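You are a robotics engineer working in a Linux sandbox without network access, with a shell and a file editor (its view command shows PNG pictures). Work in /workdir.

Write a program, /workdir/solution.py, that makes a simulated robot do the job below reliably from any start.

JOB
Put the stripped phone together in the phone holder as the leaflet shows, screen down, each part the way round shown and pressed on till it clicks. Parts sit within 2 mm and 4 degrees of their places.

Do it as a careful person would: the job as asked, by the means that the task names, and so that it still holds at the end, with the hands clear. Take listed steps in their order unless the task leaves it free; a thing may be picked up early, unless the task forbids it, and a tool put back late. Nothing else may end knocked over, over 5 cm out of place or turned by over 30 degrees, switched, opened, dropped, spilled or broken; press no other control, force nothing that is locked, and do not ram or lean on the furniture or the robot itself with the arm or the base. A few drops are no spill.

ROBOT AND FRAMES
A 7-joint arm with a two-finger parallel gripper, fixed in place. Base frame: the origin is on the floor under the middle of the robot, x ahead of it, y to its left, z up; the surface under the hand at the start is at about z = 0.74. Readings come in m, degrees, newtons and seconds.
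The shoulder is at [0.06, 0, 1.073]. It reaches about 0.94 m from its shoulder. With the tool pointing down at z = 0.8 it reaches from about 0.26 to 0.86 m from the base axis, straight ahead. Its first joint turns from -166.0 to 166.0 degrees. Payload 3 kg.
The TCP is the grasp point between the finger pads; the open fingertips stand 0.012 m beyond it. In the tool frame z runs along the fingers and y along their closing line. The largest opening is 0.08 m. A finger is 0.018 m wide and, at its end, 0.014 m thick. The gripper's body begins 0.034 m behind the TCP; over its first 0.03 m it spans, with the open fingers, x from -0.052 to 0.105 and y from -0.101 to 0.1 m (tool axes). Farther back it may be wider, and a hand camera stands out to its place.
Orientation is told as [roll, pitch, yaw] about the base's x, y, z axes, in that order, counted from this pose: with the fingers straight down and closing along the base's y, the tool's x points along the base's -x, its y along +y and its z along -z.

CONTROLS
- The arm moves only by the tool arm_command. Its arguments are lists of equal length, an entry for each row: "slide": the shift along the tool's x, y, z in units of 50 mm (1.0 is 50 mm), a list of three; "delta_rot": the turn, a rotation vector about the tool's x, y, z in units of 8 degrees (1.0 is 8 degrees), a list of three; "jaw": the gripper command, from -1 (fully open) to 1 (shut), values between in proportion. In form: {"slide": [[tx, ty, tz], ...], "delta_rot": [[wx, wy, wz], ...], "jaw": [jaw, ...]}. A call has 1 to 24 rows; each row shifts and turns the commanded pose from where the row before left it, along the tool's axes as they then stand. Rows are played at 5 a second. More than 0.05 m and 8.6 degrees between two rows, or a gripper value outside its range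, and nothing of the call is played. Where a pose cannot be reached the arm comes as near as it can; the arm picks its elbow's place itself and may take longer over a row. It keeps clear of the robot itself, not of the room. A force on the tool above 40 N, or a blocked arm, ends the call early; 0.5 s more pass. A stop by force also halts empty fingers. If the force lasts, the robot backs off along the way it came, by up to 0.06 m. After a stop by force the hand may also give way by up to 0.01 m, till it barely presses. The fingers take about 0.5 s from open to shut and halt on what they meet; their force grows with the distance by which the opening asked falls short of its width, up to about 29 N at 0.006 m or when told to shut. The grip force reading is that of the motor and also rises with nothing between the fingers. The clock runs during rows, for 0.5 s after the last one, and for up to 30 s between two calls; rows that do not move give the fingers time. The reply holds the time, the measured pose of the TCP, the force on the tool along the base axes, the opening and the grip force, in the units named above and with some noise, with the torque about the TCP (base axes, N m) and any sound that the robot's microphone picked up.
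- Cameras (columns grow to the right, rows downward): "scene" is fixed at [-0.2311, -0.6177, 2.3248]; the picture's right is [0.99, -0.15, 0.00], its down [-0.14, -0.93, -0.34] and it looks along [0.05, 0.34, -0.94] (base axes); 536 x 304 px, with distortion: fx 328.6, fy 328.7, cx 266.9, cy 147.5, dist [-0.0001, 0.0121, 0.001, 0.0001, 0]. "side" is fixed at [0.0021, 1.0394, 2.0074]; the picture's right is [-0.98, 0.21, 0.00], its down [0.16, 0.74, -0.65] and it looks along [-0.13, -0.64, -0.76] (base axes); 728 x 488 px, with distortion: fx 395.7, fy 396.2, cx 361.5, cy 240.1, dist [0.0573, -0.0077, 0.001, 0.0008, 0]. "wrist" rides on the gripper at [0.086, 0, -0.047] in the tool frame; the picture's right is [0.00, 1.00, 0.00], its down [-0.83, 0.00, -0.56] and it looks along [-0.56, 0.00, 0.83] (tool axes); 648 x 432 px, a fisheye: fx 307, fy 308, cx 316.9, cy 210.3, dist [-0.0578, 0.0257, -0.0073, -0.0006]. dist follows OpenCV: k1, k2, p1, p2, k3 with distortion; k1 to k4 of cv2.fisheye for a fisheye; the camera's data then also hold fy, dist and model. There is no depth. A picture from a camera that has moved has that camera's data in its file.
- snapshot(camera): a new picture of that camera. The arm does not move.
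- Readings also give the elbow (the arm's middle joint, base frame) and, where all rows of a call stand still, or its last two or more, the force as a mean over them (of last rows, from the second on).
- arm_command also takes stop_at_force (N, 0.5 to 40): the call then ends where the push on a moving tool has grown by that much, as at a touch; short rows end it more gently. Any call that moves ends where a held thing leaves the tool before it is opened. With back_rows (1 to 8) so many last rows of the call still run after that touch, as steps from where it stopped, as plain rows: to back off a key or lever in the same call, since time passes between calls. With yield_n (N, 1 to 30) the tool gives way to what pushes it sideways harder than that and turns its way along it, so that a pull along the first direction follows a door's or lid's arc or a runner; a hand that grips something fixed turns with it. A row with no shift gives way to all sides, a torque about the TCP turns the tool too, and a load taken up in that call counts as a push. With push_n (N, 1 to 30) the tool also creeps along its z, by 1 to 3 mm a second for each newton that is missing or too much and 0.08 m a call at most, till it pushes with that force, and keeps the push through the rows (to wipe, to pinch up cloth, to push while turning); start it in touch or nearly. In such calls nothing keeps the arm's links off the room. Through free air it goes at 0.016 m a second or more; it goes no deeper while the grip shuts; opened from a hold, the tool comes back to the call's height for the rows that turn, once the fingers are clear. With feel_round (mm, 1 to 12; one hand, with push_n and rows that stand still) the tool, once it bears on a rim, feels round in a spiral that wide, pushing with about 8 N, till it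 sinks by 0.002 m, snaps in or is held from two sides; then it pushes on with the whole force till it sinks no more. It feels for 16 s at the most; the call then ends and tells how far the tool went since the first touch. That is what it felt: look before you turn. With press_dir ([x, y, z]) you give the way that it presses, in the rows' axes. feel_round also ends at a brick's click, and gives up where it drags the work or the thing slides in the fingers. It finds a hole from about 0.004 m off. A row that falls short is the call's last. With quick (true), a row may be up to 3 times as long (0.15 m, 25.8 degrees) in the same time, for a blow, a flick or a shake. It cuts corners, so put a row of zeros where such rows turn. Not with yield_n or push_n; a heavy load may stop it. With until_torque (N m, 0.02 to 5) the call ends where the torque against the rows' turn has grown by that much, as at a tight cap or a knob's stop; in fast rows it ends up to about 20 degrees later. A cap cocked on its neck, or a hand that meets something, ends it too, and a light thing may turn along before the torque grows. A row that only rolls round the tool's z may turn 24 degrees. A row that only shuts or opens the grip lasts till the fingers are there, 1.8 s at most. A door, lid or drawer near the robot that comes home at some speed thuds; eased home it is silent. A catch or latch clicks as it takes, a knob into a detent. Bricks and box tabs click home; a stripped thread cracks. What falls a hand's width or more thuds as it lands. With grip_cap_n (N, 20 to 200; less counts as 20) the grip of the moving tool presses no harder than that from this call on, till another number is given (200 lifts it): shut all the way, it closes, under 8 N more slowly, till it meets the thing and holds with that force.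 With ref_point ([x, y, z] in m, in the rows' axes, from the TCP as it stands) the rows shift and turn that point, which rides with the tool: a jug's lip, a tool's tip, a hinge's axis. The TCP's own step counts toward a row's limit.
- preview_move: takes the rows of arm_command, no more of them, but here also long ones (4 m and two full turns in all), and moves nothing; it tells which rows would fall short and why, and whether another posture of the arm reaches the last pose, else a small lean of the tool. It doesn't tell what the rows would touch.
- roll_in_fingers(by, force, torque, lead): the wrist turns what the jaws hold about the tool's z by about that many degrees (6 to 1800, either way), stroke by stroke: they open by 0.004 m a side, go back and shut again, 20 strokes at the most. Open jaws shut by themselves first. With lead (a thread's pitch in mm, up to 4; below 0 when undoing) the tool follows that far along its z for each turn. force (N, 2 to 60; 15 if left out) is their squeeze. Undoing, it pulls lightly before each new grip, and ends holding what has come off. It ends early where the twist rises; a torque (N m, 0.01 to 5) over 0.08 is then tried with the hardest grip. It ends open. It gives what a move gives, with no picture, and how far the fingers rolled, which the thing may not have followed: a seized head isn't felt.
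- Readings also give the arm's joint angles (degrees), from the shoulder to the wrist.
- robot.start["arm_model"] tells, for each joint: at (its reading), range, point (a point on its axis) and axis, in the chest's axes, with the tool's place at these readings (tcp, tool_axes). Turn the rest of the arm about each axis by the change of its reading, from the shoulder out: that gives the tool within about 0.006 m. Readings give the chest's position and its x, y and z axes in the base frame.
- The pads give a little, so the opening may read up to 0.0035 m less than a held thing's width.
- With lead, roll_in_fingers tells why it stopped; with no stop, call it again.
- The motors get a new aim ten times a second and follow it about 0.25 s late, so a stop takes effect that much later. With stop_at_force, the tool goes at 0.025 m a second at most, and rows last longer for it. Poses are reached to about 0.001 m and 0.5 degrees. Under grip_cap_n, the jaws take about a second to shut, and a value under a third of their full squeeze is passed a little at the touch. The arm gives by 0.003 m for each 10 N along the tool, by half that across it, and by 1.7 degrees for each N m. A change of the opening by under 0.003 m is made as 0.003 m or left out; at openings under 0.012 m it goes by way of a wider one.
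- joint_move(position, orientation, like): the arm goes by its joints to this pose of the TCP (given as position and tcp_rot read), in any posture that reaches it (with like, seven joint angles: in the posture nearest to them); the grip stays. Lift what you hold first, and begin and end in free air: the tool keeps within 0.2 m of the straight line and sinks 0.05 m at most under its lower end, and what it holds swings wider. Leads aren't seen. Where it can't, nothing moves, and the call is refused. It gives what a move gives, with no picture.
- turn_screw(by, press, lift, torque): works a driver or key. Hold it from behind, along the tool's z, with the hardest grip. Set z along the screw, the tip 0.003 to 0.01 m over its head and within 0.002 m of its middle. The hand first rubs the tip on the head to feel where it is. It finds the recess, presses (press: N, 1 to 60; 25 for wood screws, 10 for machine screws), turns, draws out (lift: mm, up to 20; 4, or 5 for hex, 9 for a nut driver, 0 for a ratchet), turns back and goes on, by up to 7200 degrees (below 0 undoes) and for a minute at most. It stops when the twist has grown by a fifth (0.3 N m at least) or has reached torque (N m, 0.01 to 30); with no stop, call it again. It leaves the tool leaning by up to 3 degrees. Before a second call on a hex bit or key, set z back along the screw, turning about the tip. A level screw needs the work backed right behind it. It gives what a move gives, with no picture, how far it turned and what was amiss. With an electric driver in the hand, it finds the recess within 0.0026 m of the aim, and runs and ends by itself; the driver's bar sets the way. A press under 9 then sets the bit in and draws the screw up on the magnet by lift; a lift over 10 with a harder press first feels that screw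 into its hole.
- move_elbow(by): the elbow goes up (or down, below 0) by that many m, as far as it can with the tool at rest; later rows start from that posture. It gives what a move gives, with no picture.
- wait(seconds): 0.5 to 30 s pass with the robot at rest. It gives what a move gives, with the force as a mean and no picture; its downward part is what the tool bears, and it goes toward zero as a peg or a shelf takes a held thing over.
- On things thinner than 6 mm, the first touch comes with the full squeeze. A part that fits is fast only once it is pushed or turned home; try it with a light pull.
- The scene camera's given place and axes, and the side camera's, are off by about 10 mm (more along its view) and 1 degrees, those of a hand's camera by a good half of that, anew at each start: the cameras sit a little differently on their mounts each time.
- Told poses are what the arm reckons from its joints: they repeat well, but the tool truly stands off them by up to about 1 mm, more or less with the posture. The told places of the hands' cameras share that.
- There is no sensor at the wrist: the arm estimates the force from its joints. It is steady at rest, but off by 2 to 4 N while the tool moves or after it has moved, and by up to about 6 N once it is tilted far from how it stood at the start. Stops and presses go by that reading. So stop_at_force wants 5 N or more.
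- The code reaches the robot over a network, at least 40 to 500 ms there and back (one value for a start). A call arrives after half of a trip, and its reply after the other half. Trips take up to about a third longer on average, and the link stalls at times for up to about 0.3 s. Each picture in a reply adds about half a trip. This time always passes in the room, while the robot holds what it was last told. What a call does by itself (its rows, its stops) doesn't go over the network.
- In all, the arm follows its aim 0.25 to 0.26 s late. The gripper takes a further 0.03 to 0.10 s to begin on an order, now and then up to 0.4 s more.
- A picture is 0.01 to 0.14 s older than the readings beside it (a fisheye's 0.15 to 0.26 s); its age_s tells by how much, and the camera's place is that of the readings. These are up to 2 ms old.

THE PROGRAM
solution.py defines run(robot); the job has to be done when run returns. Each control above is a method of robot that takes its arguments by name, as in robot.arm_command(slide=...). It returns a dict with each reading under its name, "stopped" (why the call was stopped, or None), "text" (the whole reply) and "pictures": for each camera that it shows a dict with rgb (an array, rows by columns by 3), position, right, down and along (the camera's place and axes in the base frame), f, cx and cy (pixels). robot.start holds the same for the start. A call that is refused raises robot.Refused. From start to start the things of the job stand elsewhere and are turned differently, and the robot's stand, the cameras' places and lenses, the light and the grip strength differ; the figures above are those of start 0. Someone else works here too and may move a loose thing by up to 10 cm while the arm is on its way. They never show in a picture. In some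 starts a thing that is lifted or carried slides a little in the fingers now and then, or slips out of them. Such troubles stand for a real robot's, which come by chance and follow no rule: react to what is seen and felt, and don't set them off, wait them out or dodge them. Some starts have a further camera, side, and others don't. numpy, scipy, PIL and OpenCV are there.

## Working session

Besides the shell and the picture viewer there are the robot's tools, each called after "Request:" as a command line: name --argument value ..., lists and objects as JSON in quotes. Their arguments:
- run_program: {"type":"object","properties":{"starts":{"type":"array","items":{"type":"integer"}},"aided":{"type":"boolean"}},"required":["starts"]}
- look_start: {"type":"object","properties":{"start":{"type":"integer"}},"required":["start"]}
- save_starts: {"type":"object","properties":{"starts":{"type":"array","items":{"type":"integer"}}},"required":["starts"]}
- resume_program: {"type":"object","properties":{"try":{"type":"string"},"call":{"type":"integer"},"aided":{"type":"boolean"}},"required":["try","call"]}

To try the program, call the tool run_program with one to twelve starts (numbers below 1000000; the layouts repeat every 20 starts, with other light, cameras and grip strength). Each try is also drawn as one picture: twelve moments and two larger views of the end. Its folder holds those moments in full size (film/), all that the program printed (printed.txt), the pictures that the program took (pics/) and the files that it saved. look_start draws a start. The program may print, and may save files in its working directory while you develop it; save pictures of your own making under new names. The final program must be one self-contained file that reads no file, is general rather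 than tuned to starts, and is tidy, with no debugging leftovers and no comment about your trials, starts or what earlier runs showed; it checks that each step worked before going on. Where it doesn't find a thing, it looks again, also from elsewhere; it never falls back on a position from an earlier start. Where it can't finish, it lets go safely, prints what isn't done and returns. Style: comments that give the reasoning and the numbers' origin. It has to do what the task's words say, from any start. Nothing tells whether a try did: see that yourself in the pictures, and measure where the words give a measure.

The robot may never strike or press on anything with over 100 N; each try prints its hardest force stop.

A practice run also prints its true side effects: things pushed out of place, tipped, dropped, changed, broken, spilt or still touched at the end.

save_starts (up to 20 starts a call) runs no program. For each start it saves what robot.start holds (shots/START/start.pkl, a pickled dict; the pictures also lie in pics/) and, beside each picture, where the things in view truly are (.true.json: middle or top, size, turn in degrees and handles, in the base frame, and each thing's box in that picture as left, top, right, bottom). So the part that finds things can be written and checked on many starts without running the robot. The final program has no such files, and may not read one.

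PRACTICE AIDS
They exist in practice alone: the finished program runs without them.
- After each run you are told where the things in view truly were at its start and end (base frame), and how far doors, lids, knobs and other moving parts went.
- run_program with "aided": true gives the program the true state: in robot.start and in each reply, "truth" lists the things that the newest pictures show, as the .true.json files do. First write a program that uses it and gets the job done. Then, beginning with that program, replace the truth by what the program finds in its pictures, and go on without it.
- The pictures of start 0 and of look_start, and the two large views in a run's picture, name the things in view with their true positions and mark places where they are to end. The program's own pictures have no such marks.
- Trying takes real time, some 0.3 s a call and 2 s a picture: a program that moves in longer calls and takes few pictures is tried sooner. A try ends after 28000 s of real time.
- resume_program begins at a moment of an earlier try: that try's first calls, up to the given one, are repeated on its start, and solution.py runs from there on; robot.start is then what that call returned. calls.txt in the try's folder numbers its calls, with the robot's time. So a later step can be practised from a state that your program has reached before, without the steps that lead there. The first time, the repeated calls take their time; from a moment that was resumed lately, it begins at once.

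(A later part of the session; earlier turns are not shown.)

```bash
cd /workdir; ls; ls src dev; wc -l src/* dev/src_v1/*; cat src/a_head.py src/b_models.py
```

```text
dev
pics
runs
shots
solution.py
src
start0
v
dev:
base.py
base2.py
build.py
cam.py
ex1.py
ex2.py
ex3.py
ex4.py
ex5.py
fit.py
h_data.py
h_log.py
h_state.py
h_x.py
layouts.py
mkres.py
off.py
prog.py
rec.py
sheet.py
src_v1
t1.py
t10.py
t11.py
t12.py
t2.py
t3.py
t4.py
t5.py
t6.py
t7.py
t8.py
t9.py

src:
a_head.py
b_models.py
c_vision.py
d_arm.py
e_job.py
   65 src/a_head.py
  131 src/b_models.py
  355 src/c_vision.py
  158 src/d_arm.py
    0 src/e_job.py
   65 dev/src_v1/a_head.py
  114 dev/src_v1/b_models.py
  293 dev/src_v1/c_vision.py
  158 dev/src_v1/d_arm.py
  257 dev/src_v1/e_job.py
 1596 total
"""Puts the stripped phone together in its holder."""
from collections import namedtuple

import cv2
import numpy as np
from scipy.ndimage import gaussian_filter1d
from scipy.optimize import least_squares
from scipy.spatial.transform import Rotation

# --------------------------------------------------------------------------------------
# Poses: 4 x 4 matrices. Lengths are in mm and angles in degrees throughout.
# --------------------------------------------------------------------------------------

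inv = np.linalg.inv
norm = np.linalg.norm


def pose(x=0.0, y=0.0, z=0.0, yaw=0.0, pitch=0.0, roll=0.0):
    m = np.eye(4)
    m[:3, :3] = Rotation.from_euler('xyz', [roll, pitch, yaw], degrees=True).as_matrix()
    m[:3, 3] = x, y, z
    return m


def nudge(six):
    """The pose of a shift and a rotation vector."""
    m = np.eye(4)
    m[:3, :3] = Rotation.from_rotvec(six[3:], degrees=True).as_matrix()
    m[:3, 3] = six[:3]
    return m


def gap(a, b):
    """The shift and the rotation vector that lead from pose a to pose b, in a's axes."""
    m = inv(a) @ b
    return np.r_[m[:3, 3], Rotation.from_matrix(m[:3, :3]).as_rotvec(degrees=True)]


def apply(m, points):
    return np.asarray(points, float) @ m[:3, :3].T + m[:3, 3]


def unit(vectors):
    return vectors / np.maximum(norm(vectors, axis=-1, keepdims=True), 1e-9)


def wrap(angle, period=360.0):
    return (angle + period / 2) % period - period / 2


def yaw_of(m):
    return np.degrees(np.arctan2(m[1, 0], m[0, 0]))


def tilt_of(m):
    return np.degrees(np.arccos(np.clip(m[2, 2], -1, 1)))


def levelled(m):
    return pose(*m[:3, 3], yaw_of(m))


def raised(m, by):
    return pose(z=by) @ m


# --------------------------------------------------------------------------------------
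# The things. Each is a list of upright prisms and flat marks with rounded corners, measured
# in calibrated close-ups. A thing's origin is the middle of its foot; its x runs from the
# phone's camera end to its bottom end, as the leaflet shows the part lying in the frame.
# Colours only say which way the picture changes across an edge, so they can be rough.
# --------------------------------------------------------------------------------------

Shape = namedtuple('Shape', 'x y w h radii low top colour side wall')

BLACK, DARK, SLATE = (35, 35, 35), (65, 65, 67), (95, 95, 98)
GREY, SILVER, CREAM, WHITE = (150, 150, 148), (185, 182, 178), (220, 214, 198), (238, 232, 230)
GREEN, BLUE, NAVY, MAT = (55, 110, 75), (60, 120, 185), (60, 100, 145), (95, 145, 200)
ORANGE, GOLD = (195, 115, 60), (225, 195, 115)
OPEN = (np.nan,) * 3        # nothing known: a hole, or what lies beyond the models
HAND = (-1, -1, -1)         # the gripper, whose edges are never measured


def solid(x, y, w, h, radius, low, top, colour, side=None, wall=np.inf):
    """radius is that of all corners, or a pair: those at the -x end and at the +x end."""
    return Shape(x, y, w, h, np.broadcast_to(radius, 2), low, top, colour, side or colour, wall)


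def mark(x, y, w, h, radius, z, colour):
    return solid(x, y, w, h, radius, z, z, colour)


def disc(x, y, diameter, z, colour):
    return mark(x, y, diameter, diameter, diameter / 2, z, colour)


SIGNS = (-1, 1)
PAD_TOP = 16.8              # the holder's two pads, on which the frame lies
FLOOR, RIM = 3.7, 5.4       # the frame's floor and the top of its rim, above its foot

HOLDER = ([solid(0, 0, 168.5, 94.3, 5, 0, 8.7, SILVER, NAVY)]
          + [solid(44.1 * s, 0, 18, 40, 2, 8.7, PAD_TOP, BLACK) for s in SIGNS]
          + [solid(66.6 * s, 0, 9, 34, 0, 8.7, 19.5, BLUE) for s in SIGNS]
          + [solid(44.1 * s, 32.8 * t, 16.1, 8, 0, 8.7, 19.5, BLUE) for s in SIGNS for t in SIGNS])

FRAME = [solid(0, 0, 123.2, 56.8, 8.3, 0, FLOOR, SLATE, DARK), solid(0, 0, 123.2, 56.8, 8.3, FLOOR, RIM, DARK, wall=1),
         mark(15.5, 0, 55, 51.2, 0, FLOOR, (75, 73, 72)),
         mark(16, 0, 28, 24, 0, FLOOR, WHITE), mark(-29.6, 0, 27.8, 49.8, 0, FLOOR, GREEN),
         mark(52.7, 0, 11.7, 42, 0, FLOOR, NAVY), mark(-52.8, 17, 11.8, 7.8, 0, FLOOR, ORANGE),
         disc(-52.7, -17, 10.2, FLOOR, SILVER)]

HEADPHONE = ([solid(0, 0, 12.5, 8.9, 0.5, 0, 4.5, ORANGE), mark(-4.8, 0, 2.4, 6, 0, 4.5, DARK)]
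             + [mark(x, 2.5 * s, 1.7, 2.1, 0, 4.5, GOLD) for x in (-0.85, 1.7, 4.2) for s in SIGNS])

EARPIECE = [solid(0, 0, 8.1, 13.05, 1, 0, 4.2, DARK, BLACK)]

MOTOR = [solid(0, 0, 11, 11, 5.5, 0, 4.4, SILVER), disc(0, 0, 5, 4.4, DARK)]

MAIN_BOARD = ([solid(0, 0, 29.8, 53, 1, 0, 1.25, GREEN), mark(-6.05, 0, 13, 13, 1, 1.25, (45, 70, 55)),
               mark(-6.05, 0, 8.5, 8.5, 0, 1.25, GOLD), solid(-5.8, 16.5, 15.9, 17.2, 0, 1.25, 3.55, CREAM, SLATE),
               solid(8.4, 16.5, 10.3, 17.1, 0, 1.25, 3.55, GREY, SLATE), mark(8.4, 16.5, 6.75, 10.8, 0, 3.55, DARK),
               solid(0, -19, 27.3, 12.2, 0, 1.25, 3.55, CREAM, SLATE)]
              + [mark(13.1, y, 3.3, 1.9, 0, 1.25, GOLD) for y in (-3, 0, 3)])

CAMERA = [solid(0, 0, 11.1, 11.1, 0.5, 0, 4.5, BLACK, GREY), solid(0, 0, 8, 8, 4, 4.5, 6, BLACK),
          disc(0, 0, 4.1, 6, (40, 45, 85))]

CHARGER = ([solid(0, 0, 13, 43.5, 2, 0, 1.2, NAVY), solid(3.35, 0, 6.6, 8.4, 0, 1.2, 4.25, CREAM, GREY),
            solid(-3.3, 13.45, 5.3, 11.6, 0, 1.2, 3.5, CREAM, SLATE), solid(-3.7, -13.6, 5, 10.6, 0, 1.2, 3.2, DARK, BLACK)]
           + [mark(2.9, y, 3.1, 1.6, 0, 1.2, GOLD) for y in (15, 17.4, 19.8)])

COVER = [solid(0, 0, 45.8, 56.2, (7.4, 0), 2.6, 4.1, SLATE), mark(1.7, 0, 12, 12, 1, 4.1, OPEN),
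         mark(-10.8, -19, 13.9, 5.9, 0, 4.1, GOLD), mark(-2, 14.6, 29, 1.1, 0, 4.1, GOLD),
         mark(-6, 22.4, 21, 1.1, 0, 4.1, GOLD), mark(-16.2, 18.5, 1.1, 7.8, 0, 4.1, GOLD)]

SPEAKER = [solid(0, 0, 14.85, 53.5, (0, 6.3), 4.4, 5.9, DARK),
           mark(-0.33, 5.5, 8.8, 17, 1, 5.9, CREAM), mark(-0.33, 5.5, 6.7, 14.8, 0, 5.9, DARK)]

BATTERY = [solid(0, 0, 57, 53.4, 0.5, 0, 5.3, DARK), mark(-25.5, 0, 6, 53.4, 0, 5.3, GOLD),
           mark(18.56, 17.43, 8.8, 8.9, 2, 5.3, WHITE)]

SHELL = ([solid(0, 0, 126.3, 59.9, 9.8, 0, 8.05, WHITE), disc(-36.1, 0, 14.8, 8.05, DARK), disc(-36.1, 0, 10.8, 8.05, OPEN)]
         + [disc(x, 2.2 * k - 1.55, 1.1, 8.05, DARK) for x in (52.1, 54.3, 56.5) for k in range(7)])

TIP = 12.0                  # the fingertips stand this far beyond the TCP
DOWN = np.diag([-1.0, 1.0, -1.0, 1.0])      # the tool's axes at zero roll, pitch and yaw


def hand_shapes(opening):
    """What of the gripper can hide things, in tool axes: fingers, links and body, a little large."""
    half = opening / 2
    return ([solid(0, s * (half + 7.6), 19.5, 15.6, 0, -16, TIP, HAND) for s in SIGNS]
            + [solid(0, s * (half + 24), 30, 44, 0, -36, -10, HAND) for s in SIGNS]
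            + [solid(0, 0, 76, 210, 0, -44, -33, HAND)])


# The two rests, and where on the mat (in the holder's axes) each is looked for first.
Rest = namedtuple('Rest', 'w h side')
SMALL_REST, LARGE_REST = Rest(170, 250, -1), Rest(160, 270, 1)
REST_TOP, PEDESTAL = 3.0, 10.8      # heights above the mat of their plates and of the parts on them

# The parts in the leaflet's order.
#   rest, slot  the rest that offers it, and its place there: only a hint where to look first
#   seat        where its foot belongs: x and y in the frame, and z above the frame's floor
#   turn        the hand's yaw against the part: 180 grips it across the phone, 90 along it,
#               whichever leaves the fingers room beside the parts that are already in
#   tip         the fingertips' height above its foot: low, but clear of the frame's rim if possible
#   period      the turn after which it looks the same again (0: it is round)
#   spread      the opening of the fingers that press it, wide so that a large part goes down level
#   pressed     the height above the floor at which those fingers rest on it once it is home
#   force       the first push (N): half as much again as its clips need; the frame has none
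Part = namedtuple('Part', 'name shapes rest slot seat turn tip period spread pressed force')
PARTS = [Part('frame', FRAME, LARGE_REST, (0, -92), (0, 0, -FLOOR), 180, -2.0, 360, 0, 0.0, 0),
         Part('headphone module', HEADPHONE, SMALL_REST, (21, -92), (-53.5, 17, 0), 90, -0.2, 360, 0, 4.5, 15),
         Part('earpiece', EARPIECE, SMALL_REST, (-21, -92), (-53, 0, 0), 90, -0.2, 180, 0, 4.2, 15),
         Part('coin motor', MOTOR, SMALL_REST, (-63, -92), (-53, -17, 0), 90, -0.2, 0, 0, 4.4, 15),
         Part('main board', MAIN_BOARD, SMALL_REST, (-44, -10), (-30, 0, 0), 180, -1.0, 360, 24, 3.5, 23),
         Part('camera', CAMERA, SMALL_REST, (63, -92), (-36, 0, 1.2), 180, 0.3, 90, 0, 6.7, 15),
         Part('charging board', CHARGER, SMALL_REST, (40, -10), (53, 0, 0), 180, -1.0, 360, 0, 4.2, 21),
         Part('inner cover', COVER, SMALL_REST, (-40, 82), (-37.7, 0, 1.7), 180, 0.3, 360, 24, 5.8, 21),
         Part('loudspeaker', SPEAKER, SMALL_REST, (40, 82), (53.3, 0, 0), 180, 1.5, 360, 0, 5.9, 21),
         Part('battery', BATTERY, LARGE_REST, (0, 0), (16, 0, 0), 180, 1.0, 360, 0, 5.3, 21),
         Part('back shell', SHELL, LARGE_REST, (0, 92), (0, 0, -1), 180, 1.0, 360, 24, 7.1, 30)]


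def top_of(part):
    return max(s.top for s in part.shapes)


def length_of(part):
    return max(part.shapes[0].w, part.shapes[0].h)


def is_small(part):
    """Small enough to vanish between the 18 mm wide fingers."""
    return length_of(part) < 18
```

```bash
cd /workdir; cat src/c_vision.py
```

```text
# --------------------------------------------------------------------------------------
# Seeing: a template search in a plan view gives rough poses; fitting the model's edges to
# those of the picture makes them exact and tells how well the model explains the picture.
# --------------------------------------------------------------------------------------

def covers(shape, x, y, shrink):
    radius = np.where(x < shape.x, *shape.radii)
    a, b = np.abs(x - shape.x) - shape.w / 2 + radius, np.abs(y - shape.y) - shape.h / 2 + radius
    depth = radius - np.hypot(np.maximum(a, 0), np.maximum(b, 0)) - np.minimum(np.maximum(a, b), 0)
    return (depth > shrink) & (depth < shape.wall)


def cast(things, origin, rays, shrink=0.0, pitch=0.4):
    """How far each ray goes till it meets one of the (shapes, pose) things, and the colour there."""
    depth, colour = np.full(len(rays), np.inf), np.full((len(rays), 3), np.nan)
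    for shapes, where in things:
        o, d = apply(inv(where), origin), rays @ where[:3, :3]
        for s in shapes:
            slices = np.linspace(s.top, s.low, min(int(np.ceil((s.top - s.low) / pitch)), 20) + 1)
            t = (slices[:, None] - o[..., 2]) / np.where(np.abs(d[:, 2]) < 1e-9, 1e-9, d[:, 2])
            t[(t < 0) | ~covers(s, o[..., 0] + t * d[:, 0], o[..., 1] + t * d[:, 1], shrink)] = np.inf
            first = t.min(0)
            nearer = np.isfinite(first) & (first <= depth + 1e-6)       # a later mark paints over
            depth[nearer] = first[nearer]
            colour[nearer] = np.where(t.argmin(0)[nearer, None] == 0, s.colour, s.side)
    return depth, colour


def outline(shape, step):
    """Points round a shape, about a step apart, and their outward normals."""
    points, normals = [], []
    for sx in SIGNS:
        radius = shape.radii[int(sx > 0)]
        keep_off = max(radius, min(0.7, shape.w / 2, shape.h / 2))      # sharp corners blur
        for sy in SIGNS:
            corner = np.array([shape.w / 2, shape.h / 2])
            for axis in (0, 1):
                length = corner[axis] - keep_off
                count = int(np.ceil(length / step - 0.2))
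                for k in range(count):
                    p, n = corner.copy(), np.zeros(2)
                    p[axis], n[1 - axis] = (k + 0.5) / count * length, 1
                    points.append(p * (sx, sy))
                    normals.append(n * (sx, sy))
            count = int(np.ceil(radius * np.pi / 2 / step)) if radius > 1.5 or radius == shape.w / 2 else 0
            for k in range(count):
                angle = (k + 0.5) / count * np.pi / 2
                n = np.array([np.cos(angle), np.sin(angle)])
                points.append((corner - radius + radius * n) * (sx, sy))
                normals.append(n * (sx, sy))
    return np.reshape(points, (-1, 2)) + (shape.x, shape.y), np.reshape(normals, (-1, 2))


def rims(shapes, pixel):
    """Points on the upper and lower rims of all shapes that pixels of this size resolve, their
    normals, and for each the number of the first shape of its kind."""
    points, normals, kinds = [], [], []
    sizes = [(s.w, s.h) for s in shapes]
    for s in shapes:
        if min(s.w, s.h) < 2 * pixel:
            continue
        p, n = outline(s, min(2.5 * pixel * max(1.0, (s.w + s.h) / 40) ** 0.5, max(1.0, (s.w + s.h) / 8)))
        for z in {s.top, s.low}:
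            points.append(np.c_[p, np.full(len(p), z)])
            normals.append(np.c_[n, np.zeros(len(p))])
            kinds.append(np.full(len(p), sizes.index((s.w, s.h))))
    return np.vstack(points), np.vstack(normals), np.concatenate(kinds)


# Edges of a model as a view should show them: points in the thing's axes, their pixels, the way
# across the edge, how the colour changes that way (zero if unknown), and each point's share.
Edges = namedtuple('Edges', 'points pixels across change share')


def contrast(slope, change):
    """How steeply the colour changes the expected way, or any way where none is expected."""
    return np.where(change.any(-1), np.sum(slope * change, -1), norm(slope, axis=-1))


class View:
    """A picture of the wrist camera, with the camera's pose and the hand as it stood."""

    def __init__(self, picture, tool, opening, mount):
        self.rgb = picture['rgb'].astype(np.float32)
        self.focus = np.array([picture['f'], picture['fy']])
        self.middle = np.array([picture['cx'], picture['cy']])
        self.dist = picture['dist']
        self.tool, self.camera = tool, tool @ mount
        self.hand = hand_shapes(opening), tool

    def project(self, points, camera=None):
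        p = apply(inv(self.camera if camera is None else camera), points)
        off_axis = np.maximum(np.hypot(p[..., 0], p[..., 1]), 1e-9)
        angle = np.arctan2(off_axis, p[..., 2])
        bent = angle * np.polyval([*self.dist[3::-1], 1.0], np.minimum(angle, 1.4) ** 2)
        return p[..., :2] * (bent / off_axis)[..., None] * self.focus + self.middle

    def within(self, pixels):
        """Inside the picture and the fisheye's circle, which closes in one focal length out."""
        size = np.array(self.rgb.shape[1::-1])
        return np.all((pixels > 4) & (pixels < size - 5), -1) & (norm(pixels - self.middle, axis=-1) < self.focus[0])

    def shows(self, points):
        eye = self.camera[:3, 3]
        hidden = cast([self.hand], eye, unit(points - eye))[0] < norm(points - eye, axis=1)
        return self.within(self.project(points)) & ~hidden

    def pixel_size(self, point):
        return norm(point - self.camera[:3, 3]) / self.focus[0]

    def sample(self, pixels, image=None):
        pixels = pixels.astype(np.float32)
        return cv2.remap(self.rgb if image is None else image, pixels[..., 0], pixels[..., 1],
                         cv2.INTER_CUBIC, borderMode=cv2.BORDER_REPLICATE)

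    def plan(self, plane, half, step):
        """The square of a plane within half of its origin, as seen from straight above."""
        ticks = np.arange(-half, half + 1) * step
        x, y = np.meshgrid(ticks, ticks)
        blur = max(0.3, 0.4 * step / self.pixel_size(plane[:3, 3]))     # against aliasing
        pixels = self.project(apply(plane, np.dstack([x, y, 0 * x])))
        return self.sample(pixels, cv2.GaussianBlur(self.rgb, (0, 0), blur))

    def expect(self, shapes, where, others=()):
        """The edges that a thing at that pose would show, among other things and the hand."""
        eye, size = self.camera[:3, 3], self.pixel_size(where[:3, 3])
        local, normals, kinds = rims(shapes, size)
        points, normals = apply(where, local), normals @ where[:3, :3].T
        rays, tangents = unit(points - eye), np.cross(where[:3, 2], normals)
        sideways = unit(np.cross(tangents, rays))
        sideways *= np.sign(np.sum(sideways * normals, 1))[:, None]
        things = [*others, (shapes, where), self.hand]

        def beside(pixels, things):
            return cast(things, eye, unit(points + pixels * size * sideways - eye))[1]

        inner, outer = beside(-0.8, things), beside(0.8, things)
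        change, pixels = np.nan_to_num(outer - inner), self.project(points)
        keep = (self.within(pixels) & (cast(things, eye, rays, 0.1)[0] > norm(points - eye, axis=1) - 0.3)
                & np.isnan(beside(-3, [self.hand])[:, 0]) & np.isnan(beside(3, [self.hand])[:, 0])
                & ((np.isnan(inner[:, 0]) != np.isnan(outer[:, 0])) | (norm(change, axis=1) > 40)))
        across = unit(self.project(points + 0.1 * tangents) - pixels)[:, ::-1] * (-1, 1)
        across *= np.sign(np.sum(across * (self.project(points + 0.1 * sideways) - pixels), 1))[:, None]
        share = np.bincount(kinds[keep])[kinds[keep]] ** -0.5           # so that marks count beside a long outline
        return Edges(local[keep], pixels[keep], across[keep], unit(change[keep]), share)

    def measure(self, edges, reach):
        """Finds the edges in the picture, up to reach pixels off: where, how surely, and the bright side."""
        # Colour profiles across the edge, in quarter pixels, averaged over three along it.
        offsets = np.arange(-reach - 2, reach + 2.01, 0.25)
        line = edges.pixels[:, None] + offsets[:, None] * edges.across[:, None]
        profile = sum(self.sample(line + k * edges.across[:, None, ::-1] * (-1, 1)) for k in (-1, 0, 1)) / 3
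        slope = 4 * gaussian_filter1d(profile, 2.8, axis=1, order=1, mode='nearest')
        strength = contrast(slope, edges.change[:, None])

        # Of the peaks the strongest wins, a near one before a far one.
        before, here, after = strength[:, 7:-9], strength[:, 8:-8], strength[:, 9:-7]
        merit = np.where((here >= before) & (here > after), here, 0) / (1 + (offsets[8:-8] / reach) ** 2)
        pick = np.arange(len(merit)), merit.argmax(1)
        a, b, c, seen = before[pick], here[pick], after[pick], slope[:, 8:-8][pick]
        found = offsets[8:-8][pick[1]] + 0.125 * np.clip((a - c) / np.minimum(a - 2 * b + c, -1e-6), -1, 1)
        agreement = np.clip((b / np.maximum(norm(seen, axis=1), 1e-6) - 0.4) / 0.3, 0, 1)
        weight = np.clip((b - 3) / 7, 0, 1) * agreement * (merit[pick] > 0)     # grain alone gives about 3
        return edges.pixels + found[:, None] * edges.across, weight, np.sign(seen.sum(1))


def sweep(views, shapes, where, moves, others=()):
    """Returns the pose near where whose edges the views show best.

    moves are the farthest shifts and turns to try, a row of six each. Blends of them are drawn at
    random; then, round by round, the best twentieth is kept and new ones are strewn closer to it.
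    """
    moves = np.array([m for m in moves if np.any(m)], float)
    seen = []
    for view in views:
        edges = view.expect(shapes, where, others)
        edges = Edges(*(column[::len(column) // 100 + 1] for column in edges))     # a hundred points will do
        if len(edges.points):
            seen.append((view, edges, np.gradient(cv2.GaussianBlur(view.rgb, (0, 0), 0.8), axis=(0, 1))))
    if not seen:
        return where

    def merit(blends):
        six = blends @ moves
        turns, total = Rotation.from_rotvec(six[:, 3:], degrees=True).as_matrix(), -0.01 * norm(blends, axis=1)
        for view, edges, (down, right) in seen:
            pixels = view.project(edges.points @ turns.transpose(0, 2, 1) + six[:, None, :3], inv(where) @ view.camera)
            slope = view.sample(pixels, right) * edges.across[:, :1] + view.sample(pixels, down) * edges.across[:, 1:]
            strength = contrast(slope, edges.change)
            total += strength / (np.abs(strength) + 12) @ edges.share / edges.share.sum()
        return total

    rng = np.random.default_rng(0)
    blends = rng.uniform(-1, 1, (200 * max(1, len(moves) - 2) ** 2, len(moves)))
    for spread in (0.25, 0.18, 0.12, 0.08, 0.05, 0.03):
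        best = blends[np.argsort(-merit(blends))[:len(blends) // 20]]
        blends = np.repeat(best, 19, 0)
        blends = np.vstack([best, np.clip(blends + rng.normal(0, spread, blends.shape), -1, 1)])
    return where @ nudge(blends[0] @ moves)


Fit = namedtuple('Fit', 'pose support count doubt mount')


def fit(shapes, where, views, slack, others=(), prior=None, mount_slack=np.zeros(6), reach=2.5):
    """Fits a thing's pose to the edges in the views, starting at where.

    slack says how far (x, y, z, then the turns about them) it may be from the prior pose.
    With mount_slack the camera's seat on the hand is fitted, too. The last unknown is how far
    bright areas bleed into dark ones. support is the share of the model's edges that was found.
    """
    prior = where if prior is None else prior
    spread = np.r_[slack, mount_slack, 0.3]
    free = np.flatnonzero(spread)
    cameras = [v.camera for v in views]
    x = np.r_[gap(prior, where) * (spread[:6] > 0), np.zeros(7)]

    def misses(x):
        place, mount = prior @ nudge(x[:6]), nudge(x[6:12])
        return np.concatenate([np.sum((v.project(apply(place, e.points), c @ mount) - found) * e.across, 1) - x[12] * bright
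                               for v, c, e, found, _, bright in seen])

    for reach in np.geomspace(reach, 1.5, 2 + int(np.log(reach / 1.5) / 0.6)):
        expected = [v.expect(shapes, prior @ nudge(x[:6]), others) for v in views]
        seen = [(v, c, e, *v.measure(e, reach)) for v, c, e in zip(views, cameras, expected) if len(e.points)]
        if not seen:
            return Fit(where, 0.0, 0, np.asarray(slack, float), np.eye(4))
        weight = np.concatenate([entry[4] for entry in seen])
        miss = misses(x)
        rates = np.column_stack([(misses(x + 1e-3 * np.eye(13)[k]) - miss) / 1e-3 for k in free])
        step = np.zeros(len(free))
        for k in range(10):                 # outliers count less and less; a point is good to 0.5 px
            trust = weight / (1 + ((miss + rates @ step) / max(0.35, 0.6 * reach * 0.7 ** k)) ** 2) / 0.5 ** 2
            normal = rates.T @ (rates * trust[:, None]) + np.diag(spread[free] ** -2.0)
            step = -np.linalg.solve(normal, rates.T @ (trust * miss) + x[free] / spread[free] ** 2)
        x[free] += step
        for v, c in zip(views, cameras):
            v.camera = c @ nudge(x[6:12])
    good = weight * np.clip(2 - np.abs(misses(x)) / 0.5, 0, 1)
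    doubt = np.zeros(13)
    doubt[free] = np.sqrt(np.diag(inv(normal)))
    support = np.average(good, weights=np.concatenate([e.share for e in expected]))
    return Fit(prior @ nudge(x[:6]), support, int(good.sum()), doubt[:6], nudge(x[6:12]))


def search(view, shapes, ground, about, radius, swing=180.0, keep=3):
    """The likeliest poses of a thing on a ground of that colour, as (likeness, pose), best first.

    It is sought in the plane of the pose about, within radius of it and turned by up to swing.
    """
    body = shapes[0]
    size, top = max(body.w, body.h), np.median([s.top for s in shapes])
    pixel = view.pixel_size(about[:3, 3])
    step = max(0.7 * pixel, size / 60)
    nx, ny = (int((side / 2 + 2 + size / 25) / step + 0.5) for side in (body.w, body.h))
    x, y = np.meshgrid(*((np.arange(2 * (2 * n + 1)) - 2 * n - 0.5) * step / 2 for n in (nx, ny)))
    grid, window = np.c_[x.ravel(), y.ravel(), np.full(x.size, top)], (2 * nx + 1, 2 * ny + 1)

    def template(where):
        """The thing as the camera would see it there, brought into the plane of its top."""
        eye = apply(inv(where), view.camera[:3, 3])
        colours = cast([(shapes, np.eye(4))], eye, unit(grid - eye), pitch=step)[1]
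        image = np.where(np.isnan(colours), ground, colours).reshape(*x.shape, 3).astype(np.float32)
        image = cv2.resize(cv2.GaussianBlur(image, (0, 0), max(1.0, 1.7 * pixel / step)), window, interpolation=cv2.INTER_AREA)
        image -= image.mean((0, 1))
        return image / norm(image)

    span = int(radius / step)
    half = span + int(np.hypot(nx, ny)) + 2
    plan = view.plan(about @ pose(z=top), half, step)
    count = int(np.ceil(swing / np.degrees(3 * step / size)))           # the ends move by 1.5 steps
    off = np.hypot(*np.meshgrid(*[np.arange(-span, span + 1)] * 2)) > span + 0.5
    hits = []
    for yaw in np.linspace(-swing, swing, 2 * count + 1)[int(swing == 180):]:
        turned, turn = about @ pose(yaw=yaw), pose(yaw=yaw)[:2, :2]
        image = cv2.warpAffine(plan, np.c_[turn, half - turn @ (span + nx, span + ny)],
                               (2 * (span + nx) + 1, 2 * (span + ny) + 1), flags=cv2.WARP_INVERSE_MAP | cv2.INTER_LINEAR)
        variance = (cv2.blur(image * image, window) - cv2.blur(image, window) ** 2).sum(2)[ny:-ny, nx:-nx]
        # Normalised correlation, with a floor under the variance so that plain ground scores low.
        likeness = cv2.matchTemplate(image, template(turned), cv2.TM_CCORR) / np.sqrt(np.prod(window) * (variance + 300))
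        likeness[off] = -1
        for _ in range(keep + 2):
            _, best, _, at = cv2.minMaxLoc(likeness)
            hits.append((best, turned @ pose(*(np.array(at) - span) * step)))
            cv2.circle(likeness, at, min(nx, ny), -1, -1)
    chosen = []
    for best, where in sorted(hits, key=lambda hit: -hit[0]):
        if best < 0.2 or len(chosen) == keep:
            break
        if not any(norm(gap(other, where)[:2]) < min(body.w, body.h) / 2 and abs(gap(other, where)[5]) < 45
                   for _, other in chosen) and view.shows(apply(where, [[0, 0, top]]))[0]:
            chosen.append((best, where))
    return chosen


def locate_holder(view, about, radius, swing, slack):
    """The best fit of the holder near a pose, or None if the view doesn't show it."""
    moves = np.diag((5, 5, 0, 0, 0, 6))                                 # how rough the search leaves it
    fits = [fit(HOLDER, sweep([view], HOLDER, where, moves), [view], slack, reach=7.5)
            for _, where in search(view, HOLDER, MAT, about, radius, swing)]
    return max((f for f in fits if f.support > 0.65), key=lambda f: f.support, default=None)


def sightings(view, part, hint):
    """The likeliest poses of a part within 16 mm of a hint, on whatever ground is round it."""
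    plan = view.plan(levelled(hint), 20, (length_of(part) + 20) / 40)
    ground = np.median(np.vstack([plan[0], plan[-1], plan[:, 0], plan[:, -1]]), axis=0)
    return search(view, part.shapes, ground, levelled(hint), 16, part.period / 2, keep=2)


def recognise(views, part, hint, others):
    """Fits a part near a hint to a steep and a slanting view. Returns the fit, or None, and a
    merit by which it can be compared with other parts in the same place."""
    body, hits = part.shapes[0], sightings(views[0], part, hint)
    loose, turn = 1.5 + length_of(part) / 40, 6 if part.period else 0

    def best(rise, give):
        fits = []
        for _, where in hits:
            # One view leaves the distance open, so the part may lie anywhere along its line of sight.
            sight = unit(apply(inv(where), views[0].camera[:3, 3]))
            pitch, roll = np.minimum(30, np.degrees(rise / np.array([body.w, body.h])))
            where = sweep(views, part.shapes, where, [*np.diag((loose, loose, 0, roll, pitch, turn)), (*14 * sight, 0, 0, 0)], others)
            fits.append(fit(part.shapes, where, views, (3, 3, 3, give, give, turn), others, reach=3))
        return max(fits, key=lambda f: f.support)

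    if not hits:
        return None, 0.0
    found = best(0, 0.3)
    # A part that has fallen may lean on something, one end up to 26 mm above the other. The tilt
    # of a small one hardly shows, so there it is only believed if a level fit fails.
    if found.support < (0.55 if is_small(part) else 0.85):
        leaning = best(26, 4)
        if leaning.support > found.support + 0.05:
            found = leaning
    # The right part gets a support of 0.55 to 1, a wrong way round or upside down 0.5 at most.
    return found if found.support > 0.5 else None, found.support + hits[0][0]


def track(view, part, held, wide):
    """Fits the part between the fingers; the fit's pose is in tool axes.

    Closing pads let it ride up by 2 mm and roll by 8 degrees. With wide it is also sought where a
    slide along the pads may have taken it. The camera can't tell whether a small part went along
    the tool's x or z, so for these all of a slide is put down to z.
    """
    expected, small = view.tool @ held, is_small(part)
    axes = np.kron(np.eye(2), held[:3, :3])             # turns moves in tool axes into the part's
    slack = np.abs(np.array([0.3 if small else 2, 1, 2, 4, 2, 0.5]) @ axes)
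    extents = [(0, 1, 2.5, 8, 0, 0)] + wide * [(0, 1, 5, 8, 0, 0) if small else (8, 1, 4, 5, 8, 0)]
    starts = [sweep([view], part.shapes, expected, np.diag(extent) @ axes) for extent in extents]
    fits = [fit(part.shapes, start, [view], slack, prior=prior) for start, prior in zip(starts, (expected, starts[-1]))]
    found = fits[-1] if fits[-1].support > fits[0].support + 0.1 else fits[0]
    return found._replace(pose=inv(view.tool) @ found.pose)
```

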